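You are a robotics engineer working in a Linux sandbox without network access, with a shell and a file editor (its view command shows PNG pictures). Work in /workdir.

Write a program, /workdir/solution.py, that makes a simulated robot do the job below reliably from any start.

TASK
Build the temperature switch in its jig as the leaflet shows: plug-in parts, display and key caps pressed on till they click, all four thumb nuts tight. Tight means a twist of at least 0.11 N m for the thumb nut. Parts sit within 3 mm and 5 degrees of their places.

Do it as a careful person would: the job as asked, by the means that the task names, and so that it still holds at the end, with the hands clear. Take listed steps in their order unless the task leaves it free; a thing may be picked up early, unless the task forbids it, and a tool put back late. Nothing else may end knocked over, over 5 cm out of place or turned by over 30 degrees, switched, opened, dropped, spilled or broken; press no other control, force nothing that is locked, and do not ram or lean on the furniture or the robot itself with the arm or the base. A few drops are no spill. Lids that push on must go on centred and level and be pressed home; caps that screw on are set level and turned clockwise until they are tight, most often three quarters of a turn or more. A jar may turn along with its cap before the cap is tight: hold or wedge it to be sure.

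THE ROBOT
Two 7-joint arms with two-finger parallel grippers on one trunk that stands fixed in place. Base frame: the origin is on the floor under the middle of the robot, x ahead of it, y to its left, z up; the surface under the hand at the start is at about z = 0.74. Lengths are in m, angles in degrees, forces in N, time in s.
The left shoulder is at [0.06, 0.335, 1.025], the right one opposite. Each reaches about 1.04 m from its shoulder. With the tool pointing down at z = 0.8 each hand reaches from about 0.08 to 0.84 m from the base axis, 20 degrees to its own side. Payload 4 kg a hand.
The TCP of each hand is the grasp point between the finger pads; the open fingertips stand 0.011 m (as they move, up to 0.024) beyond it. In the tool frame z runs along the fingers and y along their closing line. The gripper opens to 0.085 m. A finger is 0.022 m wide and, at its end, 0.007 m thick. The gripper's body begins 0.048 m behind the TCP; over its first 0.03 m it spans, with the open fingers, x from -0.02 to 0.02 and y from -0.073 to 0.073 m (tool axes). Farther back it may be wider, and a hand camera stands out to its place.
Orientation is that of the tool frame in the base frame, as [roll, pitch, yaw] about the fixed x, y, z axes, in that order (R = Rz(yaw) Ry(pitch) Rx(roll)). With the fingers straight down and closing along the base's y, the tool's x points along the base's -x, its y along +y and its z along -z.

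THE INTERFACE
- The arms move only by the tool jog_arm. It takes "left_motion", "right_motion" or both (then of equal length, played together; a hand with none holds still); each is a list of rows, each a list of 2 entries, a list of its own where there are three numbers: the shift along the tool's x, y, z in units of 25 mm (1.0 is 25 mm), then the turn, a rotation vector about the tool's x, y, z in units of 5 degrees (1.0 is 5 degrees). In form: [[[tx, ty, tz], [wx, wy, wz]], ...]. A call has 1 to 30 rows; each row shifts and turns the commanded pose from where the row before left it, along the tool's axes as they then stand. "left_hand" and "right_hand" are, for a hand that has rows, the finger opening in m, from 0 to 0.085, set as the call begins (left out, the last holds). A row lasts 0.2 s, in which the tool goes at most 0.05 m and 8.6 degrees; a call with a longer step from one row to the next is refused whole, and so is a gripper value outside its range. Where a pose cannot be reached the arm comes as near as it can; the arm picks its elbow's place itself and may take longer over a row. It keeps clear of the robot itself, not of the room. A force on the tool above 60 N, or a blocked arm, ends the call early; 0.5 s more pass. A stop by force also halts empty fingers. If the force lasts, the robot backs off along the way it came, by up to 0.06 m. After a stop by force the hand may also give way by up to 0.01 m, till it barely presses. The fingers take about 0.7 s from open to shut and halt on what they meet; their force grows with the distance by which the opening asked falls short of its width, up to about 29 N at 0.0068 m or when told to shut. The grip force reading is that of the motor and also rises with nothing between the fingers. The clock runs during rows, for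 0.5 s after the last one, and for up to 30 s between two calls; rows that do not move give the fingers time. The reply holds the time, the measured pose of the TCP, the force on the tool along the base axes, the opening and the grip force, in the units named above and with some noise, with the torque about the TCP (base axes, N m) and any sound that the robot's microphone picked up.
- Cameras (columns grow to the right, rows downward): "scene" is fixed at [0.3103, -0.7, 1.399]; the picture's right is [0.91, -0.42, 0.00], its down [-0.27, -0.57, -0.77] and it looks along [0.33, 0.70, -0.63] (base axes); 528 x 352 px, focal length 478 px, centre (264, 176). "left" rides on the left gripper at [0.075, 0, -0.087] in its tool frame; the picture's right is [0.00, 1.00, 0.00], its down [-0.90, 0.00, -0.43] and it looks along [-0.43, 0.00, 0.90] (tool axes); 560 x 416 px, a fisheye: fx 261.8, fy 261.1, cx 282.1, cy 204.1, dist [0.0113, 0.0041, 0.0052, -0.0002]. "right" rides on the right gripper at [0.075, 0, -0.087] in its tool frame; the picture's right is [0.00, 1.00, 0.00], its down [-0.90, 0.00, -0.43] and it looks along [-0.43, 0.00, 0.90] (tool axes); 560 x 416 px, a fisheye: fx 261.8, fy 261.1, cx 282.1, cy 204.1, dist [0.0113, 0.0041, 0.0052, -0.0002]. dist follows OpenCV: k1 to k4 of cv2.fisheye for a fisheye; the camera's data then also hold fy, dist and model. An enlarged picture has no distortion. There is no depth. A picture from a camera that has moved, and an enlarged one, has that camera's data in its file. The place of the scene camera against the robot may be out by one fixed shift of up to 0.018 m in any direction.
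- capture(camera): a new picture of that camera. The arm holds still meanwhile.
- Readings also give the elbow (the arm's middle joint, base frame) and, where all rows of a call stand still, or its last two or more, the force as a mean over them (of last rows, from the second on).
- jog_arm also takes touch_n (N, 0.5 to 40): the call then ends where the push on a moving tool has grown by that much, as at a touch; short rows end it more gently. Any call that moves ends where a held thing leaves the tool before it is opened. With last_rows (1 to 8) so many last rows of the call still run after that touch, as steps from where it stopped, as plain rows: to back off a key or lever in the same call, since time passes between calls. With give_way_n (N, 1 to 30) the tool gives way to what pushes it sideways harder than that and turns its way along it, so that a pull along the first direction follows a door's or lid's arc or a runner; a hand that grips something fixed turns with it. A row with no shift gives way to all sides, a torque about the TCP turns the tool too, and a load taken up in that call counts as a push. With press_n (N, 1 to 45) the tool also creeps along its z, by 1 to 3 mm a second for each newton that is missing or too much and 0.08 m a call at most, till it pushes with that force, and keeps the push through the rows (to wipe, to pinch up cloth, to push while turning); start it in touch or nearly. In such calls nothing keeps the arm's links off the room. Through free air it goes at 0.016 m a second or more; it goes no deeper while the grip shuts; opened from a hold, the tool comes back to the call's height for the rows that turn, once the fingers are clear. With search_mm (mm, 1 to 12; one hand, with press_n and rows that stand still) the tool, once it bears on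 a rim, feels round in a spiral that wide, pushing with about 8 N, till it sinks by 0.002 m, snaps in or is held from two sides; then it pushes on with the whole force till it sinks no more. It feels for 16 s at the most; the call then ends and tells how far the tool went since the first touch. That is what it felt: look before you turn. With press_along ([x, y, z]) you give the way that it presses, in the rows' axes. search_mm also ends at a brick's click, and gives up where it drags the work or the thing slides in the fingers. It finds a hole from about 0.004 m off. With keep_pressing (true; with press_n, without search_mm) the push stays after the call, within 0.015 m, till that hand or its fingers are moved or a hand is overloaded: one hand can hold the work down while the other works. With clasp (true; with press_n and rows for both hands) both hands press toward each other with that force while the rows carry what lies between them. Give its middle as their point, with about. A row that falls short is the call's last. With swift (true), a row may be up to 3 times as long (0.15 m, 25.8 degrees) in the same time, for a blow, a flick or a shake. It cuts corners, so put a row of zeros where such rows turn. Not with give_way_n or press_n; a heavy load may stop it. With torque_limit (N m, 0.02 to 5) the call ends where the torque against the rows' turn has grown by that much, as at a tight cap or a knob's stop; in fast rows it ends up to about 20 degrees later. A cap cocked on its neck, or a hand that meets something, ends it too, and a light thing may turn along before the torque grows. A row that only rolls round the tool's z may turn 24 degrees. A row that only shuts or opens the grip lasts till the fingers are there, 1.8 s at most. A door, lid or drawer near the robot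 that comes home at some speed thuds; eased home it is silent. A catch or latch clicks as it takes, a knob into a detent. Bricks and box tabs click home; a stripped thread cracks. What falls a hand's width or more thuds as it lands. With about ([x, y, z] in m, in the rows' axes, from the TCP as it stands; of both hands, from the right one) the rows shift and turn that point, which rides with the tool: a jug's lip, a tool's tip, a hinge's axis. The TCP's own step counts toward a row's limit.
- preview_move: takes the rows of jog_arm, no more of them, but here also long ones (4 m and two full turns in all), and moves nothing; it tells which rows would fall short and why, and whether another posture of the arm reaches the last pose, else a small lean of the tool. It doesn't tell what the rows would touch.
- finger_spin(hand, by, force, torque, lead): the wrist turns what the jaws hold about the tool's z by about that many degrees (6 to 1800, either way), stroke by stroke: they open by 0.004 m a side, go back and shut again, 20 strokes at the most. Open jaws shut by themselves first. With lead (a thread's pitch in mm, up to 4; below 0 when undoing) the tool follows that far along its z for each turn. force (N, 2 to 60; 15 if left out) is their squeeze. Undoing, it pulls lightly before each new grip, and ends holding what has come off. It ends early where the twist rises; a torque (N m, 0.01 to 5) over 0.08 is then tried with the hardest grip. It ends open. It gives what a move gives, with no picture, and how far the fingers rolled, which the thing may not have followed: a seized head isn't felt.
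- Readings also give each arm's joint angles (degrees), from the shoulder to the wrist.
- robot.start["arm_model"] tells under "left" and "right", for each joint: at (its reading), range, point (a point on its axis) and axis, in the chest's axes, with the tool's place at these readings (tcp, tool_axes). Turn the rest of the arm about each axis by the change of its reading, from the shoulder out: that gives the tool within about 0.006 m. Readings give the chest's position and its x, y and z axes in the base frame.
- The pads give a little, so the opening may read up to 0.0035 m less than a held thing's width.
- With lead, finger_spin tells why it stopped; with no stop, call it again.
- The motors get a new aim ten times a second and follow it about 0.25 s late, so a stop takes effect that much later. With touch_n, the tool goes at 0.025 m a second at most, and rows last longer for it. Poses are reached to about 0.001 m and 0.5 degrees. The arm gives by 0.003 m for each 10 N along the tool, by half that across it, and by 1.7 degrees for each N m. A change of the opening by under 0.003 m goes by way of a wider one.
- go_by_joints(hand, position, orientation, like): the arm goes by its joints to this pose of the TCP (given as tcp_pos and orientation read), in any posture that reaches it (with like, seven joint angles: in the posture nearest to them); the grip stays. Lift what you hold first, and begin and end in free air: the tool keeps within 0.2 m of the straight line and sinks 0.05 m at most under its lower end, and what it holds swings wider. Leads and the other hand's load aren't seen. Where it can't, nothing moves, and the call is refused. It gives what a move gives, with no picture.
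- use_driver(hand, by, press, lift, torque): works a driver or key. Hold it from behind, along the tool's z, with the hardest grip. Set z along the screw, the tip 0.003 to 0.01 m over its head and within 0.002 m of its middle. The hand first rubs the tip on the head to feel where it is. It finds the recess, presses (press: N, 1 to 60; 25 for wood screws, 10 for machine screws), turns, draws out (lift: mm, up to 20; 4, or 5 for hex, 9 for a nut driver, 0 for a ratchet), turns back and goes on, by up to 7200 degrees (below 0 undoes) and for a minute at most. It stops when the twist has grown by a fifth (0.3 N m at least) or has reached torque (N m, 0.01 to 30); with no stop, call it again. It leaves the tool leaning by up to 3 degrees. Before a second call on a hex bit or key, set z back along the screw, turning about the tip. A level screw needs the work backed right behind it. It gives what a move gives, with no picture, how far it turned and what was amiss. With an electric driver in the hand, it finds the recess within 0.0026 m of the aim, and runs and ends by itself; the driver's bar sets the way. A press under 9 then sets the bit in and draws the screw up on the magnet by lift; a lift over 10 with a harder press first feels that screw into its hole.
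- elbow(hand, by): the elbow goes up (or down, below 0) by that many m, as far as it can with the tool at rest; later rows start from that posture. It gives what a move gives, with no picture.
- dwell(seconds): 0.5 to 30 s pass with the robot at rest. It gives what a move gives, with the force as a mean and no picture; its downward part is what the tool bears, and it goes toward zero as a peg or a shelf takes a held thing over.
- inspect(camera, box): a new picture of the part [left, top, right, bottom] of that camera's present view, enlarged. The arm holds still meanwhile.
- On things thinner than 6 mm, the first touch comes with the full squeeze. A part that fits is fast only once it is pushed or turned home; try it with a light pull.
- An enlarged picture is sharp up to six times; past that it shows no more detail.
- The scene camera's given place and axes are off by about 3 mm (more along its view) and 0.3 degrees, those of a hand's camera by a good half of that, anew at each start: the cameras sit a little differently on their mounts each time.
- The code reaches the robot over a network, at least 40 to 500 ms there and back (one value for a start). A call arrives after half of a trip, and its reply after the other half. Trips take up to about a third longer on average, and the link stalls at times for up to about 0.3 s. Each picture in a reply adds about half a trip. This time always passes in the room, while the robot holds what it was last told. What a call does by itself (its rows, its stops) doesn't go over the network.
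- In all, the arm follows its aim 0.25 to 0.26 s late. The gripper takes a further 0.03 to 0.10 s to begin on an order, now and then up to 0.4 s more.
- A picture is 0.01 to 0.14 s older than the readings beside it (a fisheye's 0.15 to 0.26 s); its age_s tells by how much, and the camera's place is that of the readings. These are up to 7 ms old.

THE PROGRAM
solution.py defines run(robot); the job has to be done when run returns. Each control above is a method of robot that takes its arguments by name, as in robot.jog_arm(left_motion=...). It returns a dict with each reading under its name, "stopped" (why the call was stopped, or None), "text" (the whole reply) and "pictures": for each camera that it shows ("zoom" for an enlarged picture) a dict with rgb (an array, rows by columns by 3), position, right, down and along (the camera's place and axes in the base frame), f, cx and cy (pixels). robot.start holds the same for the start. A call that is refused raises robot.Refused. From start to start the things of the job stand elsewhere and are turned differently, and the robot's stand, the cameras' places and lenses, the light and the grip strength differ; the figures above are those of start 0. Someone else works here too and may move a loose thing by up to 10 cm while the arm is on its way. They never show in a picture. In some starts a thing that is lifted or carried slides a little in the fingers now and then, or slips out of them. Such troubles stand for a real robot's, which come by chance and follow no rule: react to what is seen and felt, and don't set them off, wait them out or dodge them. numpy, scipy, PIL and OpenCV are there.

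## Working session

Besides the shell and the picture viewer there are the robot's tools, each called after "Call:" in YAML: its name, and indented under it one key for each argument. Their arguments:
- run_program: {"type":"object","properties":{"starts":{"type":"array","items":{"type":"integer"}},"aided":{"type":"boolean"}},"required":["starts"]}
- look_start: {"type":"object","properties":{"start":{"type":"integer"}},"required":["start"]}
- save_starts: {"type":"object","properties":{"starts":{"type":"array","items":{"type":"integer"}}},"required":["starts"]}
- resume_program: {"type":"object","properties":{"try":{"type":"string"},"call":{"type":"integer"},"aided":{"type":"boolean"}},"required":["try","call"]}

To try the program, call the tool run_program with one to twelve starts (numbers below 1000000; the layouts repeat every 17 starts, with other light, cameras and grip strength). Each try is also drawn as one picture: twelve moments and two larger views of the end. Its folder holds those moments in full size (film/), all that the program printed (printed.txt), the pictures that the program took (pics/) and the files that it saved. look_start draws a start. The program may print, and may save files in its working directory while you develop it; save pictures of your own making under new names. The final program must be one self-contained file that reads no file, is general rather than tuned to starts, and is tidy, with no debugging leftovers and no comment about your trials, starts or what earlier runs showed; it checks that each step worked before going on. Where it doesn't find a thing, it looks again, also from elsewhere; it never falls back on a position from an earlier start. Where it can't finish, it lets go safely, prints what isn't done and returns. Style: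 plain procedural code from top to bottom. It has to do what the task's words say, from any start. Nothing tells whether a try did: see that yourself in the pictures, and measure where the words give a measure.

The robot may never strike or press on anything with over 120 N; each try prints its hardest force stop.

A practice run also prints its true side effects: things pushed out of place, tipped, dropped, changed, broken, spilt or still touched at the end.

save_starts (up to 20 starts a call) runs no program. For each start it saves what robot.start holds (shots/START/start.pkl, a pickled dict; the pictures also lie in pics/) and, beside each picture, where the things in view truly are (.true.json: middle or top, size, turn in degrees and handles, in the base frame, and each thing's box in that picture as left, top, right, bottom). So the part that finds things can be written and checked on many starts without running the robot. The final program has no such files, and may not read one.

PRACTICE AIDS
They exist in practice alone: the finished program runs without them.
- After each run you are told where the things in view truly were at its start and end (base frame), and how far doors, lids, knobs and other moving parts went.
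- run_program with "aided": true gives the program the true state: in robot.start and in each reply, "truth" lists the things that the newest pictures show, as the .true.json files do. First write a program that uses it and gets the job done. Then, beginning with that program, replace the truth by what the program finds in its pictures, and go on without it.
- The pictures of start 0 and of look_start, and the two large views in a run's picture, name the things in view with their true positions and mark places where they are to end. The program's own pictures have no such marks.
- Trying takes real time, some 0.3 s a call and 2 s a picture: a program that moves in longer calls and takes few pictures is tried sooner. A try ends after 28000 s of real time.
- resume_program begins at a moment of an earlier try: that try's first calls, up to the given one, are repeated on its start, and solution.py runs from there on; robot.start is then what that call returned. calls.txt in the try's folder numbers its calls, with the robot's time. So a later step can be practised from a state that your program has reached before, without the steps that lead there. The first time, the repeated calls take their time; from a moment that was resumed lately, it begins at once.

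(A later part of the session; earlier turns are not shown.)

```bash
cd /workdir && cat src/d_survey.py src/e_find.py
```

```text
# ---------------------------------------------------------------- survey of the table

MAP_CORNER, MAP_SHAPE = np.array([300., -580.]), (700, 1160)
MAT_THICKNESS, BASE_OVER_MAT = 10.6, 6.0
BLOB_COLOURS = ('blue', 'green', 'red', 'orange', 'yellow', 'white', 'dark', 'wood')


def disc(radius):
    return cv2.getStructuringElement(cv2.MORPH_ELLIPSE, (2 * radius + 1, 2 * radius + 1))


def opened(mask, radius):
    return cv2.morphologyEx(mask.astype(np.uint8), cv2.MORPH_OPEN, disc(radius))


def painted(heights, points, value):
    """Raises the map to value within the convex outline of the points."""
    hull = cv2.convexHull(np.round((points[:, :2] - MAP_CORNER)[:, ::-1] * 16).astype(np.int32))
    return np.maximum(heights, cv2.fillConvexPoly(np.zeros_like(heights), hull, float(value), shift=4))


def map_at(grid, points):
    cells = np.clip(np.round(points[..., :2] - MAP_CORNER).astype(int), 0, np.array(MAP_SHAPE) - 1)
    return grid[cells[..., 0], cells[..., 1]]


def overview(offset=(0, 0)):
    """Eight pictures that cover the table between them."""
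    views = []
    for hand in sorted(SIDE, key=lambda h: h != S.working):
        take_turn(hand)
        for y in (70 + offset[1], 300 + offset[1]):
            travel(hand, pointing_down([650 + offset[0], SIDE[hand] * (y + 75), 1010], 90 * SIDE[hand]), width=85, rest=3)
            views += [look(hand, [x, SIDE[hand] * (y + 40), S.mat], 158) for x in (540, 765)]
    return views


def chart(views):
    """Finds the mat, the tall things beside it and the patches of colour that may be parts."""
    flats = [from_above(view, np.array([*MAP_CORNER, S.mat]), MAP_SHAPE, 1) for view in views]
    for hand in SIDE:
        tones = np.vstack([flat[inside][::7] for view, (flat, inside) in zip(views, flats) if view.hand == hand])
        chroma = tones[:, ::2] - tones[:, 1:2]
        S.cast[hand] = np.median(chroma[abs(chroma[:, 0] - chroma[:, 1]) < 0.2], axis=0)
    seen = np.any([inside for _, inside in flats], axis=0)
    plain, wood = seen.copy(), np.zeros_like(seen)
    for view, (flat, inside) in zip(views, flats):
        masks = colours(view.hand, flat, 0)
        smooth = np.hypot(*np.gradient(flat.mean(2))) < 0.035
        plain &= ~inside | masks['grey'] & smooth
        wood |= inside & masks['wood']
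    _, labels, stats, _ = cv2.connectedComponentsWithStats(opened(plain, 3))
    plain = labels == 1 + np.argmax(stats[1:, cv2.CC_STAT_AREA])
    centre, size, angle = cv2.minAreaRect(np.argwhere(plain).astype(np.float32))
    rim = cv2.boxPoints((centre, np.array(size) + 7, angle)) + MAP_CORNER
    S.on_mat = painted(np.zeros(MAP_SHAPE, np.float32), rim, 1) > 0
    S.blobs, pale = [], np.zeros_like(seen)
    for view, (flat, inside) in zip(views, flats):
        known = (plain & inside).astype(np.float32)
        light = flat.mean(2)
        weight, total = (cv2.blur(cv2.blur(image, (45, 45)), (45, 45)) for image in (known, known * light))
        usual = (known * light).sum() / max(known.sum(), 1)
        masks = colours(view.hand, flat, (total + 0.02 * usual) / (weight + 0.02))
        ground = inside & (masks['wood'] | S.on_mat & masks['grey'] & ~masks['dark'])
        masks['wood'] = masks['wood'] & (cv2.erode(S.on_mat.astype(np.uint8), disc(7)) > 0)
        pale |= inside & ~masks['dark']
        S.blobs += [blob for colour in BLOB_COLOURS for blob in blobs_in(view, masks[colour] & inside, ground, inside, colour)]
    S.blobs.sort(key=lambda blob: blob.slant)
    S.blobs = [blob for i, blob in enumerate(S.blobs) if not any(
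        other.colour == blob.colour and other.view is not blob.view and other.area > 0.5 * blob.area
        and np.linalg.norm(other.place - blob.place) < 3 + 0.7 * other.area ** 0.5 for other in S.blobs[:i])]
    walls = opened(seen & ~wood & ~S.on_mat & pale, 6)
    _, labels, stats, _ = cv2.connectedComponentsWithStats(walls)
    walls = cv2.morphologyEx(walls & (stats[labels, cv2.CC_STAT_AREA] > 4000), cv2.MORPH_CLOSE, disc(20))
    S.wall_distance = cv2.distanceTransform(1 - walls, cv2.DIST_L2, 5) - cv2.distanceTransform(walls, cv2.DIST_L2, 5)
    S.chart_is_new = True


def blobs_in(view, mask, ground, inside, colour):
    """Patches of the mask that have mat or table round most of them."""
    mask = opened(cv2.morphologyEx(mask.astype(np.uint8), cv2.MORPH_CLOSE, disc(1)), 1)
    blobs = []
    for contour in cv2.findContours(mask, cv2.RETR_EXTERNAL, cv2.CHAIN_APPROX_NONE)[0]:
        hull = cv2.convexHull(contour)[:, 0, ::-1].astype(float)
        area, middle = cv2.contourArea(cv2.convexHull(contour)) + len(contour) / 2, contour[:, 0, ::-1].mean(0)
        edge = contour[:, 0, ::-1] + 0.0
        around = [edge + unit(edge - middle) * distance + MAP_CORNER for distance in (4, 8, 12)]
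        if not (100 if colour == 'dark' else 10) < area < 18000 or max(map_at(ground, ring_).mean() for ring_ in around) < 0.55:
            continue
        height = S.mat + {'white': 20, 'wood': 3}.get(colour, 9)
        points = onto_level(view, np.column_stack([hull + MAP_CORNER, np.full(len(hull), S.mat)]), height)
        place = onto_level(view, np.array([*(middle + MAP_CORNER), S.mat]), height)
        slant = angle_between(Z, camera_of(view)[:3, 3] - place) + 90 * (not map_at(inside, around[0]).all())
        blobs.append(SimpleNamespace(colour=colour, place=place, points=points, area=area, slant=slant, view=view, ruled_out=set()))
    return blobs


def covers(part, pose, point, margin):
    """Whether the point lies within the part's outline, as seen from above."""
    hull = cv2.convexHull(carry(pose, corners_of(part))[:, :2].astype(np.float32))
    return cv2.pointPolygonTest(hull, (float(point[0]), float(point[1])), True) > -margin


def forget(part, pose):
    """Strikes the patches that belong to this part from the chart."""
    S.blobs = [blob for blob in S.blobs if not (covers(part, pose, blob.place, 5) and blob.area < 4 * part.area)]


def remember(part, pose):
    points = carry(pose, corners_of(part))
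    S.blobs.append(SimpleNamespace(colour=part.colour, place=middle_of(part, pose), points=points, area=part.area, ruled_out=set()))


def ground_heights():
    return np.where(S.on_mat, S.mat, S.mat - MAT_THICKNESS).astype(np.float32)


def obstacle_heights():
    """The height of whatever stands on each square mm."""
    heights = ground_heights() + 3.5 * np.clip(-S.wall_distance, 0, 80)
    for blob in S.blobs:
        if not covers(MODELS['jig'], S.jig, blob.place, 0):
            tall = 8 if blob.colour == 'wood' else 50 if blob.colour == 'dark' and blob.area > 2000 else 21
            heights = painted(heights, blob.points, S.mat + tall)
    heights = painted(heights, carry(S.jig, corners_of(MODELS['jig'])), S.jig[2, 3])
    for points in S.left_behind:
        heights = painted(heights, points, points[:, 2].max())
    for x, y in STUDS:
        heights = painted(heights, carry(S.hosts['studs'], [(x + 2 * i, y + 2 * j, 0) for i, j in SQUARE]), S.jig[2, 3] + STUD_TOP)
    for part, pose in S.built:
        points = carry(pose, corners_of(part))
        heights = painted(heights, points, points[:, 2].max())
    return heights


# ---------------------------------------------------------------- finding the parts

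FIRST_LOOKS, OTHER_LOOKS = ((-10, -70), (85, 35)), ((-45, 80), (95, -85))


def nearer_hand(place):
    return min(SIDE, key=lambda hand: np.linalg.norm(place - shoulder(hand)) - 50 * (hand == S.working))


def close_views(hand, place, radius, wishes=FIRST_LOOKS):
    """Close pictures of a place from different sides. A wish tells how far the place lies ahead of the camera and beside it."""
    take_turn(hand)
    side, views, last = SIDE[hand], [], np.array([1e3, 1e3])
    offsets = np.array(list(product(range(-60, 200, 10), range(-130, 200, 10))))
    poses = np.array([pointing_down([place[0] - beside, place[1] + side * (75 - ahead), S.mat + 112], 90 * side) for ahead, beside in offsets])
    barred = ~reachable(hand, poses) | (map_at(S.wall_distance, poses[:, :3, 3]) < 86)
    for wish in wishes:
        cost = (np.linalg.norm(offsets - wish, axis=1) + 2 * np.maximum(0, offsets[:, 0] - 100)
                + 3 * np.maximum(0, 110 - np.linalg.norm(offsets - last, axis=1)) + 1e3 * barred)
        last = offsets[np.argmin(cost)]
        travel(hand, poses[np.argmin(cost)], width=85, rest=4)
        views.append(look(hand, place, radius))
    return views


def tilt_of(pose):
    return angle_between(Z, pose[:3, 2])


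def levelled(part, views, pose):
    """A part that stands nearly upright on a known level stands exactly so."""
    if part.reversible and tilt_of(pose) > 90:
        pose = nudge(part, pose, np.array([0, 0, 0, 180, 0, 0]))
    if tilt_of(pose) > (2 if part.large else 6):
        return pose
    pose = fit(part, views, placed(pose[:3, 3], turn(swing(pose[:3, 2], Z)) @ pose), LEVEL, (0.8, 0.4, 0.3))
    for level in (S.mat, S.mat - MAT_THICKNESS):
        if abs(pose[2, 3] - level) < 2:
            pose = fit(part, views, shift(Z * (level - pose[2, 3])) @ pose, FLAT, (0.8, 0.4, 0.3))
    return pose


def identify(names, views, place, levels):
    """The part and pose that explain the pictures best, with the share of its edges that they show."""
    results = []
    for name in names:
        part = MODELS[name]
        for lying in (False,) if part.large else (False, True):
            raised = [level + 9.4 for level in levels] if 'board' in name else []
            merit, share, pose = best_fit(part, views, resting_poses(part, place, list(levels) + raised, lying), 30 if part.large else 14)
            results.append((merit + 4 * (tilt_of(pose) < 10), share, name, pose))
    return max(results, key=lambda result: result[0])[1:]


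def examine(name, place, levels=None):
    """Looks closely at a place. Gives what lies there (name, pose and pictures), or None."""
    part, hand = MODELS[name], nearer_hand(place)
    if levels is None:
        near = place + (35 if part.large else 18) * np.array([X, -X, Y, -Y])
        levels = np.unique(map_at(ground_heights(), near))
        levels = np.linspace(levels[0], levels[-1], 2 * len(levels) - 1)
    radius = part.size.max() / 2 + 22
    rivals = [other for other, rival in MODELS.items() if rival.colour == part.colour and rival.large == part.large]
    views = close_views(hand, place, radius)
    share, found, pose = identify(rivals, views, place, levels)
    if share > 0.3 and (share < 0.55 or found == name and 30 < tilt_of(pose) < 150):
        views += close_views(hand, place, radius, OTHER_LOOKS)
        share, found, pose = identify(rivals, views, place, levels)
    if share < 0.47:
        return None
    return SimpleNamespace(name=found, pose=levelled(MODELS[found], views, pose), views=views)


def candidates(name, near, any_colour):
    part = MODELS[name]
    blobs = [blob for blob in S.blobs if name not in blob.ruled_out and abs(np.log(blob.area / part.area)) < (0.7 if part.large else 1.4)
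             and (blob.colour == part.colour or any_colour and blob.colour != 'wood')
             and (S.jig is None or not covers(MODELS['jig'], S.jig, blob.place, -4))]
    return sorted(blobs, key=lambda blob: max(abs(np.log(blob.area / part.area)), 0.15) + (blob.colour != part.colour)
                  + np.linalg.norm(blob.place - near) / 3000)


def change_on_assembly():
    """The place on the assembly that looks most changed since it was last checked, if any does."""
    corner, level = S.jig[:3, 3] - [85, 85, 0], Z * (max([pose[2, 3] for _, pose in S.built] + [S.jig[2, 3]]) - S.jig[2, 3] + 6)
    changes = []
    for before, now in zip(S.assembly_views, close_views(S.assembly_views[0].hand, S.jig[:3, 3] + 20 * Z, 80)):
        (old, old_inside), (new, new_inside) = (from_above(view, corner + level, (170, 170), 1) for view in (before, now))
        change = new - old - np.median(new - old, axis=(0, 1))
        changes.append(cv2.GaussianBlur(np.minimum(np.linalg.norm(change, axis=2), 0.5) * old_inside * new_inside, (0, 0), 4))
    change = np.sqrt(changes[0] * changes[1])
    return corner + level + [*np.unravel_index(np.argmax(change), change.shape), 0] if change.max() > 0.1 else None


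def find(name, near, hint=None):
    """Where a loose part of this kind lies. Tries the hint, then the chart, then charts the table again from other places."""
    for again, offset in enumerate(((0, 0), (0, 0), (-50, 60), (40, -50))):
        if again:
            chart(overview(offset))
        if hint is not None and not again:
            on_assembly = covers(MODELS['jig'], S.jig, hint, 0)
            thing = examine(name, hint, np.arange(hint[2] - 18, hint[2] + 3, 4) if on_assembly else None)
            if thing and thing.name == name and not is_built(thing):
                return thing
            continue
        for blob in candidates(name, near, again == 3)[:8]:
            thing = examine(name, blob.place)
            if thing and thing.name == name and not is_built(thing):
                return thing
            blob.ruled_out.add(name)
            if not thing and not S.chart_is_new:
                break
        place = change_on_assembly() if again and S.assembly_views else None
        if place is not None:
            thing = examine(name, place, np.arange(S.mat, place[2] + 20, 4))
            if thing and thing.name == name and not is_built(thing):
                return thing
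    return None


def is_built(thing):
    part = MODELS[thing.name]
    return any(other is part and np.linalg.norm(middle_of(part, pose) - middle_of(part, thing.pose)) < 6 for other, pose in S.built)


def set_up():
    """Charts the table, finds the jig and uses it to correct the places of both hands' cameras."""
    table = overview()
    chart(table)
    jig = find('jig', np.array([600, 0, S.mat]))
    if jig is None:
        return False
    views, place = list(jig.views), jig.pose[:3, 3] + 15 * Z
    for hand in sorted(SIDE, key=lambda h: h != S.working):
        side = SIDE[hand]
        if hand != views[0].hand:
            views += close_views(hand, place, 85)
        for yaw, lean, seen_at in ((140, 12, (40, -40 * side, 105)), (180, -27, (70, 0, 130)), (255, 0, (65, 0, 100))):
            pose = shift(place) @ turn(X * lean * side) @ pointing_down(0 * Z, yaw * side) @ shift(-np.array(seen_at))
            travel(hand, drawn_in(hand, pose), rest=4)
            views.append(look(hand, place, 85))
    upright = placed(jig.pose[:3, 3], turn(swing(jig.pose[:3, 2], Z)) @ jig.pose)
    S.jig = S.hosts['studs'] = fit(MODELS['jig'], views, upright, LEVEL, (5, 4, 3, 2, 1.2, 0.8, 0.5, 0.4, 0.3), calibrate=True)
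    S.mat = S.jig[2, 3] - BASE_OVER_MAT
    chart(table)
    S.assembly_views = close_views(S.working, S.jig[:3, 3] + 20 * Z, 80)
    return True
```

```bash
cd /workdir && cat src/f_grasp.py src/g_work.py
```

```text
# ---------------------------------------------------------------- choosing grasps

def hand_points(width):
    """Points on the fingers, the gripper's body and the camera, in the tool frame."""
    points = []
    for depth in (0, 5, 11, 18, 26, 35, 47, 60):
        thick, half = np.interp(depth, [0, 18, 35, 60], [7, 8.5, 16, 32]), np.interp(depth, [35, 47], [11, 20])
        points += [(x, side * (width / 2 + y), tip_length(width) - depth)
                   for x, y, side in product(np.linspace(-half, half, 8), (0, thick / 2, thick), (1, -1))]
    points += [(45 * np.cos(a), 50 * np.sin(a), z) for a, z in product(np.arange(16) * np.pi / 8, (-80, -130, -190))]
    points += product((50, 75, 102), (-22, 0, 22), (-68, -95, -125))
    points += product((-45, -62), (-25, 0, 25), (-75, -125))
    return np.array(points + list(product((-20, 20), (-30, -10, 10, 30), (-48,))))


def obstacle_maps():
    """Heights that the hand must stay over, and wider ones that it should."""
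    heights = obstacle_heights()
    return heights + 0.5, cv2.dilate(heights, disc(3)), np.maximum(cv2.dilate(heights, disc(8)), (S.wall_distance < 15) * (S.mat + 130))


def crowding(poses, width, maps):
    points = np.einsum('nij,pj->npi', poses[:, :3, :3], hand_points(width)) + poses[:, None, :3, 3]
    return sum(weight * np.clip(map_at(heights, points) - points[..., 2], 0, 1).sum(1) for weight, heights in zip((5, 0.4, 0.06), maps))


def strain(hand, poses, hang=35):
    """How near the arm comes to its limits at these poses and over them."""
    high = np.array([above(pose, hang) for pose in poses])
    reach, _, roll = posture(hand, high)
    return (1e3 * ~(reachable(hand, poses) & reachable(hand, high))
            + np.maximum(0, reach - 695) / 6 + abs(roll) / 100 + np.maximum(0, abs(roll) - 120) / 8)


def upright_grip(part):
    """The two poses that a part may have in the tool frame when it is fitted."""
    held = DOWN @ shift(-Z * (part.tips + tip_length(part.size[1])))
    return [held, held @ turn(Z * 180)]


def fitting_strain(hand, part, place):
    """The strain of fitting the part at its place, for each of its two upright grips."""
    return strain(hand, np.array([place @ inverse(held) for held in upright_grip(part)]), part.tips + tip_length(part.size[1]) - 3)


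def direct_grasps(part, pose, place, maps):
    """Grasps from straight above from which the same hand can fit the part."""
    if tilt_of(pose) > 3:
        return []
    spins = np.arange(0, 360, 15) if part.round else (0, 180) if part.either_way else (0,)
    options = [(pose @ turn(Z * spin), k, held) for spin in spins for k, held in enumerate(upright_grip(part))]
    poses = np.array([spun @ inverse(held) for spun, _, held in options])
    gap = part.size[1] + 8
    crowded, grasps = crowding(poses, gap, maps), []
    for hand in SIDE:
        at_place = fitting_strain(hand, part, place)
        costs = crowded + strain(hand, poses, part.tips + tip_length(part.size[1]) - 3) + 3 * (hand != S.working)
        grasps += [SimpleNamespace(cost=cost + at_place[k], hand=hand, pose=spun, held=held, width=part.size[1], gap=gap, rest=None)
                   for cost, (spun, k, held) in zip(costs, options)]
    return grasps


def grip_frames(part, pose):
    """Frames in the part with Y along a line that the fingers can close on and Z as nearly up as its faces allow."""
    up = pose[2, :3]
    if part.round and abs(up[2]) < 0.7:
        closings, up = [unit(np.cross(up, Z)) * sign for sign in (1, -1)], unit(up * [1, 1, 0])
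    else:
        up = np.eye(3)[np.argmax(abs(up))] * np.sign(up[np.argmax(abs(up))])
        closings = [turn(Z * spin)[:3, 1] for spin in range(0, 360, 15)] if part.round else [*np.eye(3), *-np.eye(3)]
    frames = []
    for closing in closings:
        if abs(closing @ up) < 0.1 and extent(part, closing) < 70:
            frames.append(np.eye(4))
            frames[-1][:3, :3] = np.column_stack([np.cross(closing, up), closing, up])
    return frames


def extent(part, direction):
    if part.round:
        return part.size[0] * np.hypot(*direction[:2]) + part.size[2] * abs(direction[2])
    return abs(direction) @ part.size


def fetching_grasps(part, pose, maps):
    """Leaning grasps that bring a part nearer, stand it up or take it out of a tight spot, to be set down again."""
    options, middle = [], Z * part.size[2] / 2
    for frame in grip_frames(part, pose):
        length, width, height = (extent(part, axis) for axis in frame[:3, :3].T)
        along, up = np.arange(0.5 - length / 2, length / 2), np.arange(0.5 - height / 2, height / 2)
        contact = np.array(list(product(along, [0], up))) if not part.round else carry(inverse(frame), np.outer(
            np.arange(0.5, part.size[2]), Z) - middle)
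        in_base = pose @ shift(middle) @ frame
        floor = in_base[2, 3] - extent(part, pose[2, :3]) / 2
        rolls = (0, -8, 8, -14, 14, -20, 20, -25, 25) if height > 30 else (0,)
        pitches = (0, -8, 8, -16, 16) + (() if part.large else (-24, 24, -32, 32, -40, 40, -45, 45, -50, 50))
        for pitch, roll, aside in product(pitches, rolls, (0,) if part.large else (0, -3, 3, -6, 6, -9, 9, -12, 12)):
            gap = min(85, width + 9 + 0.6 * abs(roll))
            tips = turn(Y * pitch) @ turn(X * roll) @ DOWN @ shift(X * aside)
            corners = np.array([(11 * i, (gap / 2 + 7) * j, 0) for i, j in SQUARE])
            spare = carry(in_base @ tips, corners)[:, 2].min() - (floor + 1.3 if height > 3 else floor - 2.5)
            deepest = min(spare / -(in_base @ tips)[2, 2], 7 if height < 30 else 0)
            for depth in (deepest, deepest - 3):
                grip = tips @ shift(Z * depth)
                on_pad = carry(inverse(grip), contact)
                hold = np.sum((abs(on_pad[:, 0]) < 10.5) & (on_pad[:, 2] < -0.3)) ** (1 if part.round else 0.5)
                for tip_over in (0,) if part.large else (0, 90, -90):
                    rest = turn(Y * tip_over)
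                    upright = (rest @ inverse(frame))[2, 2]
                    drop = max(0, 1 - carry(rest @ grip, corners * [1, 0, 0])[:, 2].min() - (length if tip_over else height) / 2)
                    if abs(pitch + tip_over) <= 50 and hold > 2.4 and (drop < 5 or height < 3):
                        cost = (25 + 150 * (1 - (abs(upright) if part.reversible else upright)) + 3 * max(0, 7 - hold) + 2.5 * drop
                                + abs(pitch) / 8 + abs(roll) / 3 + abs(aside) / 4)
                        held = inverse(shift(middle) @ frame @ grip @ shift(-Z * tip_length(width)))
                        options.append(SimpleNamespace(cost=cost, pose=pose, held=held, width=width, gap=gap, rest=rest @ inverse(frame)))
    grasps = []
    for gap, hand in product({option.gap for option in options}, SIDE):
        group = [option for option in options if option.gap == gap]
        poses = np.array([pose @ inverse(option.held) for option in group])
        costs = np.array([option.cost for option in group]) + strain(hand, poses) + 3 * (hand != S.working)
        best = np.argsort(costs)[:1500]
        for k, cost in zip(best, costs[best] + crowding(poses[best], gap, maps)):
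            grasps.append(SimpleNamespace(**{**vars(group[k]), 'hand': hand, 'cost': cost}))
    return grasps


def choose_grasp(part, pose, place, failed):
    """The best grasp that is unlike those that have failed, or None."""
    forget(part, pose)
    maps = obstacle_maps()
    remember(part, pose)
    grasps = direct_grasps(part, pose, place, maps)
    if failed or min([grasp.cost for grasp in grasps], default=1e3) > 25:
        grasps += fetching_grasps(part, pose, maps)
    for grasp in grasps:
        reach = grasp.pose @ inverse(grasp.held)
        grasp.cost += 30 * sum(abs(reach - other)[:3, :3].max() < 0.2 and abs(reach - other).max() < 6 for other in failed)
    return min([grasp for grasp in grasps if grasp.cost < 1e3], key=lambda grasp: grasp.cost, default=None)


def choose_spot(hand, rest, place):
    """A free spot and a turn at which to set the held part down so that it can be fitted from there."""
    part, maps = S.held.part, obstacle_maps()
    ground = ground_heights()
    flat = (cv2.dilate(maps[0], disc(2)) < ground + 1) & (cv2.erode(ground, disc(2)) == ground) & (S.wall_distance > 40)
    room = cv2.distanceTransform(flat.astype(np.uint8), cv2.DIST_L2, 5)
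    spots = np.array(list(product(range(400, 760, 20), range(-340, 360, 20), [0])), float)
    spots[:, 2] = map_at(ground, spots)
    spots = spots[map_at(room, spots) > 20]
    lift = Z * extent(part, rest[2, :3]) / 2
    turned = [turn(Z * yaw) @ shift(lift) @ rest @ shift(-Z * part.size[2] / 2) for yaw in range(0, 360, 15)]
    poses = np.array([shift(spot) @ pose for spot in spots for pose in turned])
    grid = np.array(list(product(np.linspace(-0.5, 0.5, 7), (-0.5, 0, 0.5), (0.5,)))) * part.size
    free = map_at(room, np.einsum('nij,pj->npi', poses[:, :3, :3], grid) + poses[:, None, :3, 3]).min(1)
    costs = (np.maximum(0, 32 - free) + 1e3 * (free < 4) + 8 * (poses[:, 2, 3] < S.mat - 1 + turned[0][2, 3])
             + np.linalg.norm(poses[:, :2, 3] - place[:2, 3], axis=1) / 40)
    if not part.round and rest[2, 2] > 0.9:
        costs += 4 * (1 - poses[:, :3, 0] @ place[:3, 0])
    fitters = [other for other in SIDE if fitting_strain(other, part, place).min() < 1e3]
    costs += np.min([np.maximum(0, np.linalg.norm(poses[:, :3, 3] - shoulder(other), axis=1) - 700) + 3 * (other != hand)
                     for other in fitters or SIDE], axis=0)
    tools = poses @ inverse(S.held.pose)
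    costs += strain(hand, tools)
    best = np.argsort(costs)[:1500]
    points = hand_points(S.held.width + 8)
    rise = max(0, 0.8 - (carry(tools[0], points)[:, 2].min() - spots[0, 2]))
    tools = shift(Z * rise) @ tools[best]
    return tools[np.argmin(costs[best] + crowding(tools, S.held.width + 8, maps))], rise


# ---------------------------------------------------------------- handling the parts

def let_go(hand, by=6):
    """Opens the fingers a little and backs off."""
    jog(hand, [STILL] * 2, opening(hand) + by)
    S.held, start = None, S.aim[hand]
    move(hand, start @ shift(-Z * 12), above(start @ shift(-Z * 12)), step=20, rest=0)


def holding(hand):
    return S.held is not None and opening(hand) > S.held.width - 4


def pick_up(thing, grasp):
    """Checks from just over the part that it is still there, then grips it. Tells whether it is held."""
    part, hand = MODELS[thing.name], grasp.hand
    take_turn(hand)
    goal = grasp.pose @ inverse(grasp.held)
    standoff = shift(-Z * (24 if part.size[2] < 30 else 34))
    if not travel(hand, goal @ standoff, width=grasp.gap, rest=3):
        return False
    view = look(hand, middle_of(part, grasp.pose), part.size.max() / 2 + 12)
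    pose = fit(part, thing.views + [view], grasp.pose, (1, 1, 0.3, 0, 0, 0 if part.round else 2), (0.8, 0.4, 0.3))
    shown, expected = agreement(part, [view], fit(part, [view], pose, (0.3, 0.3, 0, 0, 0, 0.5), (0.8, 0.4)))
    if shown < 0.35 * expected:
        return False
    goal = pose @ inverse(grasp.held)
    move(hand, goal, step=5, touch_n=4)
    if (inverse(tool(hand)) @ goal)[2, 3] > (2.5 if grasp.rest is None else 4):
        return False
    settle(hand, goal, 0.9)
    relative = inverse(tool(hand)) @ pose
    jog(hand, [STILL] * 3, 0)
    if not -3.6 < opening(hand) - grasp.width < 1.5 + (grasp.gap - grasp.width - 9):
        let_go(hand, 8)
        return False
    centred = shift(Y * -middle_of(part, relative)[1]) @ placed(relative[:3, 3], grasp.held)
    S.held = SimpleNamespace(part=part, pose=centred, width=grasp.width)
    forget(part, pose)
    if part.size[2] < 3 and pose[2, 3] > S.mat + 3:
        S.left_behind.append(carry(pose, corners_of(part) * [1, 1, 0]))
    S.chart_is_new = False
    return move(hand, shift(Z * 6) @ S.aim[hand], step=6, rest=0) and holding(hand)


def measure_in_hand(hand):
    """Updates the held part's pose in the hand from a picture. Tells whether the picture shows it."""
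    part, now = S.held.part, tool(hand)
    pose = now @ S.held.pose
    views = [look(hand, middle_of(part, pose), part.size.max() / 2 + 12)]
    firm = (1, 0.2, 1, 1, 1, 0.5) if part.large else (1, 0.1, 0.1, 0, 0.3, 0)
    found = fit(part, views, pose, firm, (1.2, 0.8, 0.4, 0.3))
    shown, expected = agreement(part, views, found)
    if shown < 0.5 * expected or np.linalg.norm(middle_of(part, found) - middle_of(part, pose)) > 0.9:
        rolls = (0, -12, 12, -24, 24) if part.size[2] > 30 else (0,)
        guesses = [nudge(part, pose, np.array([0, 0, -sunk, roll, pitch, 0]))
                   for sunk, roll, pitch in product((-2, 0, 2, 4, 7), rolls, (0, -4, 4, -9, 9, -15, 15, -25, 25))]
        loose = (9, 2, 9, 20, 20, 2) if part.large else (9, 0.3, 3, 0, 20, 0)
        tried = [fit(part, views, guess, loose) for _, guess in search(part, views, guesses, 9)[:6]]
        found = max(tried, key=lambda option: np.dot(agreement(part, views, option), (1, -0.4)))
        shown, expected = agreement(part, views, found)
    if shown > 0.4 * expected:
        S.held.pose = inverse(now) @ found
    return shown > 0.4 * expected


def set_down(hand, rest, place):
    """Sets the held part down on a free spot, resting as asked. Gives where it now is."""
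    part = S.held.part
    if part.large and travel(hand, drawn_in(hand, above(S.aim[hand], hang_of(S.aim[hand]))), rest=3):
        measure_in_hand(hand)
    goal, rise = choose_spot(hand, rest, place)
    if holding(hand) and travel(hand, shift(Z * 10) @ goal) and holding(hand):
        move(hand, shift(-Z * (0 if rise else 6)) @ goal, step=1.5, touch_n=2)
    pose = tool(hand) @ S.held.pose
    remember(part, pose)
    let_go(hand, 8)
    return middle_of(part, pose)


def insert(hand, step, place):
    """Lowers the held part into its place and presses it home. Tells whether it went in."""
    part = S.held.part
    is_nut = step.name == 'nut'
    home = step.entry - 0.8 if is_nut else 1.0

    def height():
        return (tool(hand) @ S.held.pose)[2, 3] - place[2, 3]

    def goal(lift):
        return shift(Z * lift) @ place @ inverse(S.held.pose)

    if not travel(hand, goal(step.entry + 10), rest=3):
        return False
    for _ in range(3):
        if not holding(hand) or not measure_in_hand(hand):
            return False
        tips = carry(inverse(S.held.pose), [(x, 0, tip_length(S.held.width)) for x in (-11, 11)])
        if tips[:, 2].min() < part.tips - 1.2 or not reachable(hand, goal(step.entry)):
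            return False
        move(hand, goal(step.entry + 2), step=4, rest=2)
        settle(hand, goal(step.entry + 2), 0.3)
        S.clicked = False
        move(hand, goal(-2), step=2 if step.entry < 10 else 3.5, touch_n=4)
        if holding(hand) and not S.clicked and (step.clicks or height() > home):
            jog(hand, [STILL] * 4, press_n=18 if step.clicks else 9, search_mm=2.5)
        if not holding(hand) or S.clicked and step.clicks or height() < home:
            return True
        move(hand, placed(tool(hand)[:3, 3] + Z * (step.entry + 10 - height()), goal(0)), step=5, rest=3)
    return False


def tighten(hand):
    """Spins the held nut down its stud. Tells whether the twist rose to a tight one."""
    jog(hand, [STILL] * 3, press_n=4)
    for _ in range(5):
        S.reply = S.robot.finger_spin(hand=hand, by=1080, force=20, torque=0.15, lead=0.7)
        S.aim[hand] = tool(hand)
        if S.reply['stopped']:
            return 'torque asked' in S.reply['stopped']
    return False


def check_assembly(hand, step):
    """Measures the assembly anew. Gives the part's pose if it is seen on or near its place, and whether it sits right."""
    part = MODELS[step.name]
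    views = close_views(hand, S.jig[:3, 3] + 20 * Z, 80)
    for name in ['studs'] + list(S.hosts)[1:][-1:]:
        S.hosts[name] = fit(MODELS[name], views, S.hosts[name], (0.5, 0.5, 0 if name == 'studs' else 0.3, 0, 0, 0.5), (1.0, 0.7, 0.4, 0.3))
    place = S.hosts[step.host] @ step.offset
    guesses = [shift(Z * lift) @ place for lift in np.arange(0, step.entry + 3, 1.5)]
    _, share, pose = best_fit(part, views, guesses, 3, (9, 9, 9, 6, 6, 0 if part.round else 6))
    if share < 0.35:
        return None, False
    error = inverse(place) @ pose
    good = np.linalg.norm(middle_of(part, pose) - middle_of(part, place)) < 1.8 and tilt_of(error) < (1.5 if part.large else 5)
    if good:
        S.built.append((part, pose))
        S.assembly_views = views
        if 'board' in step.name:
            S.hosts[step.name] = fit(part, views, placed(pose[:3, 3], place), LEVEL)
    return pose, good


def do_step(step):
    """Finds the part, brings it into reach and upright if need be, fits it and checks it. Tells whether it sits."""
    part, hint, failed = MODELS[step.name], None, []
    for _ in range(10):
        place = S.hosts[step.host] @ step.offset
        thing = find(step.name, place[:3, 3], hint)
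        if thing is None:
            return False
        hint = middle_of(part, thing.pose)
        grasp = choose_grasp(part, thing.pose, place, failed)
        if grasp is None:
            return False
        hand = grasp.hand
        if not pick_up(thing, grasp):
            failed.append(grasp.pose @ inverse(grasp.held))
            if S.held is not None:
                let_go(hand)
            move(hand, above(S.aim[hand]), step=20, rest=0)
        elif grasp.rest is not None:
            hint = set_down(hand, grasp.rest, place)
        elif not insert(hand, step, place):
            hint = set_down(hand, np.eye(4), place)
        else:
            tight = step.name != 'nut' or holding(hand) and tighten(hand)
            let_go(hand, 5 if step.name != 'nut' else 3.5)
            pose, good = check_assembly(hand, step)
            if good:
                return tight
            hint = place[:3, 3] + Z * part.size[2] if pose is None else middle_of(part, pose)
    return False


def start(robot):
    S.robot, S.reply, S.aim, S.working, S.held, S.clicked = robot, robot.start, {}, 'right', None, False
    S.aim = {hand: tool(hand) for hand in SIDE}
    S.mount, S.cast = {hand: np.eye(4) for hand in SIDE}, {hand: np.zeros(2) for hand in SIDE}
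    S.mat, S.wall_distance = 740 + MAT_THICKNESS, np.full(MAP_SHAPE, 1e3, np.float32)
    S.jig, S.hosts, S.built, S.blobs, S.left_behind, S.assembly_views = None, {}, [], [], [], []
    take_turn('left')


def run(robot):
    start(robot)
    to_do = list(LEAFLET)
    if set_up():
        while to_do and do_step(to_do[0]):
            to_do.pop(0)
    park(S.working)
    print('Not done: ' + ', '.join(step.name for step in to_do) if to_do else 'The temperature switch is built.')
```

```bash
cd /workdir && cat dev/hook.py dev/build.py dev/lib.py dev/t4.py dev/t3.py dev/truths.py dev/mont.py
```

```text
# ======== dev hook
import pickle as _pk, sys as _sys, traceback as _tb, time as _time
np.set_printoptions(precision=2, suppress=True, linewidth=220)
_LOG = open('log.txt', 'w', buffering=1); _CALLS = []
def _say(*a): print(*a, file=_LOG)
def _pp(T):
    if T is None: return 'None'
    return f"{T[:3,3].round(2)} tilt {angle_between(Z,T[:3,2]):.1f} yaw {np.degrees(np.arctan2(T[1,0],T[0,0])):.1f}"
def _tp(T):
    l, y = lean_and_yaw(T); return f"{T[:3,3].round(2)} lean {l[:2].round(1)} yaw {y:.1f}"
class _Proxy:
    def __init__(self, r): self.r = r; self.start = r.start; self.Refused = r.Refused; self.n = _N0; self.truth = []
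    def __getattr__(self, name):
        def f(**k):
            rep = getattr(self.r, name)(**k); self.n += 1
            keep = {a: b for a, b in rep.items() if a not in ('pictures', 'text')}
            if name == 'inspect': keep['pic'] = {a: b for a, b in rep['pictures']['zoom'].items() if a != 'rgb'}; self.truth = rep.get('truth', [])
            _CALLS.append((self.n, name, k, keep))
            if name != 'inspect':
                h = k.get('hand') or ('left' if 'left_motion' in k else 'right'); rows = len(k.get(h + '_motion', []))
                opt = {a: (round(b * 1000, 1) if a.endswith('_hand') else b) for a, b in k.items() if not a.endswith('motion') and a != 'hand'}
                T = shift(np.array(rep[h + '_tcp_pos']) * 1000); T[:3, :3] = Rotation.from_euler('xyz', rep[h + '_orientation'], degrees=True).as_matrix()
                extra = {a: b for a, b in rep.items() if not a.startswith(('left', 'right', 'chest')) and a not in ('text', 't', 'pictures', 'truth', 'stopped', 'arm_model')}
                _say(f"    #{self.n} t{rep['t']:.0f} {h[0]} r{rows} {opt or ''} {_tp(T)} F{rep[h+'_ft_force']} w{rep[h+'_opening']*1000:.1f} j{rep[h+'_joint angles'][5:]}", rep['stopped'] or '', extra or '')
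            else: _say(f"    #{self.n} look")
            return rep
        return f
def _wrap(name, show):
    g = globals()[name]
    def f(*a, **k):
        t = _time.process_time(); r = g(*a, **k)
        try: _say(f"  {name} [{_time.process_time()-t:.1f}s]", show(r, *a, **k))
        except Exception as e: _say('show failed', name, repr(e))
        return r
    globals()[name] = f
def _true(P):
    T = [t for t in S.robot.truth if np.linalg.norm(np.array(t['centre']) * 1000 - P) < 14]
    return ' TRUE ' + str([(t['name'], (np.array(t['centre']) * 1000 - P).round(1).tolist(), t['yaw'], t.get('tilt')) for t in T]) if T else ''
_wrap('identify', lambda r, names, views, place, levels: f"{names} {len(views)}v at {place} -> {r[1]} {r[0]:.2f} {_pp(r[2])}")
_wrap('examine', lambda r, name, *a: f"{name} -> " + (f"{r.name} {_pp(r.pose)}" + _true(middle_of(MODELS[r.name], r.pose)) if r else 'NONE'))
_wrap('choose_grasp', lambda r, *a: f"{r.hand} cost {r.cost:.1f} {'direct' if r.rest is None else 'FETCH up ' + str(r.rest[2,:3])} gap {r.gap:.0f} {_tp(r.pose @ inverse(r.held))}" if r else 'NONE')
_wrap('choose_spot', lambda r, *a: f"{_tp(r[0])} rise {r[1]:.1f}")
_wrap('pick_up', lambda r, *a: f"{r} " + (_pp(S.held.pose) if S.held else ''))
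_wrap('measure_in_hand', lambda r, h: f"{r} {_pp(S.held.pose)} agree {_AG[-1]}" + _true(middle_of(S.held.part, tool(h) @ S.held.pose)))
_wrap('insert', lambda r, h, st, place: f"{r} clicked {S.clicked} err {((tool(h) @ S.held.pose)[:3,3] - place[:3,3])}")
_wrap('tighten', lambda r, h: r)
_wrap('chart', lambda r, v: sorted((b.colour, int(b.area), int(b.place[0]), int(b.place[1])) for b in S.blobs))
_wrap('check_assembly', lambda r, h, st: f"{st.name} good {r[1]} " + (f"err {_pp(inverse(S.hosts[st.host] @ st.offset) @ r[0])}" + _true(middle_of(MODELS[st.name], r[0])) if r[0] is not None else 'NOT SEEN') + ' | ' + ' | '.join(f'{k} {_pp(v)}' for k, v in S.hosts.items()))
_wrap('set_up', lambda r: f"{_pp(S.jig)} " + str({h: np.hstack([m[:3, 3], rotation_of(m)]).round(2).tolist() for h, m in S.mount.items()}))
_AG = []; _ag = agreement
def agreement(*a):
    r = _ag(*a); _AG.append(round(float(r[0] / r[1]), 2)); return r
_do = do_step
def do_step(step):
    i = [k for k, s in enumerate(LEAFLET) if s is step][0]
    if i >= _STOP: return False
    _say(f"STEP {i} {step.name} call {S.robot.n} t {S.reply['t']}")
    names = {id(m): n for n, m in MODELS.items()}
    state = {k: v for k, v in vars(S).items() if k not in ('robot', 'reply')}; state['built'] = [(names[id(p)], T) for p, T in S.built]
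    state['blobs'] = [SimpleNamespace(**{**vars(b), 'view': None}) for b in S.blobs]
    state['assembly_views'] = [SimpleNamespace(**{**vars(v), 'tones': v.tones.astype(np.float16)}) for v in S.assembly_views]; state['wall_distance'] = S.wall_distance.astype(np.float16)
    import gzip
    _pk.dump((S.robot.n, state), gzip.open(f'state{i}.pkl.gz', 'wb', 1))
    r = _do(step); _say(f"END {i} {step.name} {r}"); return r
_run = run
def run(robot):
    robot = _Proxy(robot)
    try:
        if _RESUME:
            import gzip
            n, state = _pk.load(gzip.open(f'/workdir/runs/{_RESUME[0]}/state{_RESUME[1]}.pkl.gz')); vars(S).update(state)
            S.built = [(MODELS[a], T) for a, T in S.built]; S.wall_distance = S.wall_distance.astype(np.float32)
            for v in S.assembly_views: v.tones = v.tones.astype(np.float32)
            S.robot = robot; robot.n = n + 1; S.reply = robot.r.dwell(seconds=0.5)
            for step in LEAFLET[_RESUME[1]:]:
                if not do_step(step): print('failed', step.name); break
            park(S.working)
        else: _run(robot)
    except Exception:
        _say(_tb.format_exc()); print('EXC', _tb.format_exc().splitlines()[-1])
    _pk.dump(_CALLS, open('calls.pkl', 'wb'))
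"""build.py [final | STOP [RUN STEP]]"""
import sys,glob
core=''.join(open(f).read() for f in sorted(glob.glob('/workdir/src/*.py')))
a=sys.argv[1:]
if a and a[0]=='final': out=core
else:
    out=core+f"\n_STOP={int(a[0]) if a else 99}; _N0=0; _RESUME={(a[1],int(a[2])) if len(a)>2 else None}\n"+open('/workdir/dev/hook.py').read()
open('/workdir/solution.py','w').write(out); compile(out,'solution.py','exec'); print(len(core.splitlines()),'lines')
import sys,glob,pickle,json,os,time
sys.path.insert(0,'/workdir/dev')
exec(''.join(open(f).read() for f in sorted(glob.glob('/workdir/src/*.py'))))
from mont import mont
np.set_printoptions(precision=2,suppress=True,linewidth=200)
def reset():
    S.mount={h:np.eye(4) for h in SIDE}; S.cast={h:np.zeros(2) for h in SIDE}
reset()
def load(run):
    D=pickle.load(open(glob.glob(f'/workdir/runs/{run}*/data.pkl')[0],'rb'))
    for d in D:
        d['hand']=d.get('hand',d.get('h')); d['v']=view_of(d['hand'],d['pic']); d['v'].rgb=d['pic']['rgb']
    return D
def rgb_of(v): return v.rgb if hasattr(v,'rgb') else np.clip(np.exp(v.tones)-12,0,255).astype(np.uint8)
def draw(v,items,s=1.0,crop=None):
    im=cv2.resize(np.ascontiguousarray(rgb_of(v)[...,::-1]),None,fx=s,fy=s,interpolation=cv2.INTER_CUBIC)
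    for part,pose in items:
        m=match_edges(part,pose,v,0.4); uv=pixels(v,carry(pose,m.points)); q=m.clear*np.exp(-(m.error/max(.3,1.2/m.scale))**2)
        for (u,w),g in zip(uv,q): cv2.circle(im,(int(round((u+.5)*s-.5)),int(round((w+.5)*s-.5))),1,(255,255,0) if g>.4 else (255,0,255),-1)
    if crop:
        part,pose=items[0]; c=(pixels(v,middle_of(part,pose))*s).astype(int); im=cv2.getRectSubPix(im,(crop,crop),(float(c[0]),float(c[1])))
    return im
def face(v,pose,origin,ex,ey,half,px=0.05,grid=1):
    xs=np.arange(-half[0],half[0],px); ys=np.arange(half[1],-half[1],-px); A,B=np.meshgrid(xs,ys)
    uv=pixels(v,carry(pose,np.array(origin)+A[...,None]*ex+B[...,None]*ey)).astype(np.float32)
    im=cv2.remap(rgb_of(v),uv[...,0],uv[...,1],cv2.INTER_CUBIC)[...,::-1].copy()
    for k in np.arange(-80,81,grid):
        u=int(round((k+half[0])/px)); w=int(round((half[1]-k)/px)); L=14 if k%(5*grid)==0 else 6
        cv2.line(im,(u,0),(u,L),(0,255,255),1); cv2.line(im,(0,w),(L,w),(0,255,255),1)
        if k%(5*grid)==0: cv2.putText(im,str(k),(u-6,28),0,0.4,(0,255,255)); cv2.putText(im,str(k),(16,w+4),0,0.4,(0,255,255))
    return im
def pp(T): 
    return f"{T[:3,3].round(2)} tilt {angle_between(Z,T[:3,2]):.1f} yaw {np.degrees(np.arctan2(T[1,0],T[0,0])):.1f}"
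def pm(): return {h:np.hstack([m[:3,3],rotation_of(m)]).round(2).tolist() for h,m in S.mount.items()}
def pic(run,n,hand='left'):
    f=glob.glob(f'/workdir/runs/{run}*/pics/{n:03d}_zoom.json')[0]; j=json.load(open(f)); j['rgb']=cv2.imread(f[:-4]+'png')[...,::-1].copy()
    v=view_of(hand,j); v.rgb=j['rgb']; return v
from lib import *
NAMES={'board pillar':['pillar'],'case cover':['cover'],'plug-in relay':['relay'],'blade fuse':['fuse'],'output connector':['connector'],'display module':['display'],'key cap':[c+' cap' for c in KEYS]}
D=load(sys.argv[1]); S.mat=750.6
V=[d['v'] for d in D if isinstance(d['tag'],str) and d['tag']=='jig']; J=D[8]['P']
p=fit(MODELS['jig'],V,shift(J[:2],756.6)@turn(Z*-90),LEVEL,(5,4,3,2,1,.6,.4,.3,.3),True); print(pp(p),pm()); chart([d['v'] for d in D[:8]])
C=[d for d in D if not isinstance(d['tag'],str)]; ims=[]
for a,b in zip(C[::2],C[1::2]):
    t=a['tag']; P=a['P']+[3,-3,0]; views=[a['v'],b['v']]
    for k in NAMES.get(t['name'],[t['name']]):
        m=MODELS[k]; t0=time.time(); lev=[760] if 'board' in k else [750.6,740] if P[0]>785 or P[0]<495 else [750.6]
        r1=best_fit(m,views,resting_poses(m,P,lev,False),12); t1=time.time()
        r2=best_fit(m,views,resting_poses(m,P,lev,True),12) if m.size.max()<50 else (-99,0,r1[2])
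        r=max(r1,r2,key=lambda r:r[0])
        if r[1]>0:
            print(f"{k:13} up {r1[0]:.0f} {r1[1]:.2f} ly {r2[0]:.0f} {r2[1]:.2f}",middle_of(m,r[2])-a['P'],pp(r[2])[-20:],'| true',t['tilt'],t['yaw'],f'{t1-t0:.1f}s {time.time()-t1:.1f}s')
            ims+=[draw(v,[(m,r[2])],1 if m.size.max()<30 else .6 if m.size.max()<50 else .4,240) for v in views]
mont(ims,8)
from lib import *
from truths import truth
def chartpic(views):
    im=np.zeros((*MAP_SHAPE,3),np.uint8); best=np.full(MAP_SHAPE,1e9); r,c=np.indices(MAP_SHAPE)
    for v in views:
        t,ins=from_above(v,np.array([*MAP_CORNER,S.mat]),MAP_SHAPE,1); e=camera_of(v)[:2,3]-MAP_CORNER
        d=np.where(ins,np.hypot(r-e[0],c-e[1]),1e9); m=d<best; best[m]=d[m]; im[m]=np.clip(np.exp(t[m])-12,0,255)[:,::-1]
    for m,col in((S.on_mat,(0,255,0)),(S.walls,(0,0,255))): cv2.drawContours(im,cv2.findContours(m.astype(np.uint8),cv2.RETR_LIST,1)[0],-1,col,1)
    for b in S.blobs:
        p=(b.points[:,:2]-MAP_CORNER)[:,::-1].astype(np.int32); cv2.polylines(im,[p],True,(255,0,255),1)
        cv2.putText(im,f"{b.colour[:3]}{b.area:.0f}",tuple((p.max(0)+[0,4]).tolist()),0,.45,(255,255,0))
    return im
if __name__=='__main__':
    ims=[]
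    for run in sys.argv[1:]:
        reset(); S.mat=750.6; V=[d['v'] for d in load(run)[:8]]; t=time.time(); chart(V); print(run,time.time()-t,len(S.blobs),S.cast); ims.append(chartpic(V)[40:660,60:1120])
    mont(ims,2,size=980)
import json,glob,numpy as np
def truth(s):
    out={}
    for f in sorted(glob.glob(f'/workdir/shots/{s}/pics/*.true.json')):
        t=json.load(open(f))
        for x in t['things']:
            out[(x['name'],tuple(x['centre']))]=x
    return list(out.values())
if __name__=='__main__':
    short={'power board':'PB','board pillar':'pil','display board':'DB','case cover':'COV','plug-in relay':'rel','blade fuse':'fus','buzzer':'buz','output connector':'con','display module':'dis','key cap':'cap','thumb nut':'nut'}
    for s in range(17):
        T=truth(s); T.sort(key=lambda x:x['name'])
        print(s,' '.join(f"{short.get(x['name'],x['name'])}({x['centre'][0]*1000:.0f},{x['centre'][1]*1000:.0f}"+(f",y{x['yaw']:.0f}" if x['name'] in('case cover',) else '')+(f",T{x['tilt']}" if x.get('tilt') else '')+(',t' if x['foot_top_z'][0]<.745 else '')+')' for x in T if x['name'] in short and x['name']!='display board'))
import sys, cv2, numpy as np
def mont(ims, cols, out='/tmp/a.png', size=None):
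    ims=[cv2.imread(i) if isinstance(i,str) else i for i in ims]
    if size: ims=[cv2.resize(i,(size,int(size*i.shape[0]/i.shape[1])),interpolation=cv2.INTER_AREA if size<i.shape[1] else cv2.INTER_CUBIC) for i in ims]
    h=max(i.shape[0] for i in ims); w=max(i.shape[1] for i in ims)
    rows=(len(ims)+cols-1)//cols
    o=np.zeros((rows*h,cols*w,3),np.uint8)
    for k,i in enumerate(ims):
        o[k//cols*h:k//cols*h+i.shape[0],k%cols*w:k%cols*w+i.shape[1]]=i
    cv2.imwrite(out,o)
if __name__=='__main__':
    a=sys.argv[1:]; size=None
    if a[1].isdigit(): size=int(a.pop(1))
    mont(a[1:],int(a[0]),size=size)
```

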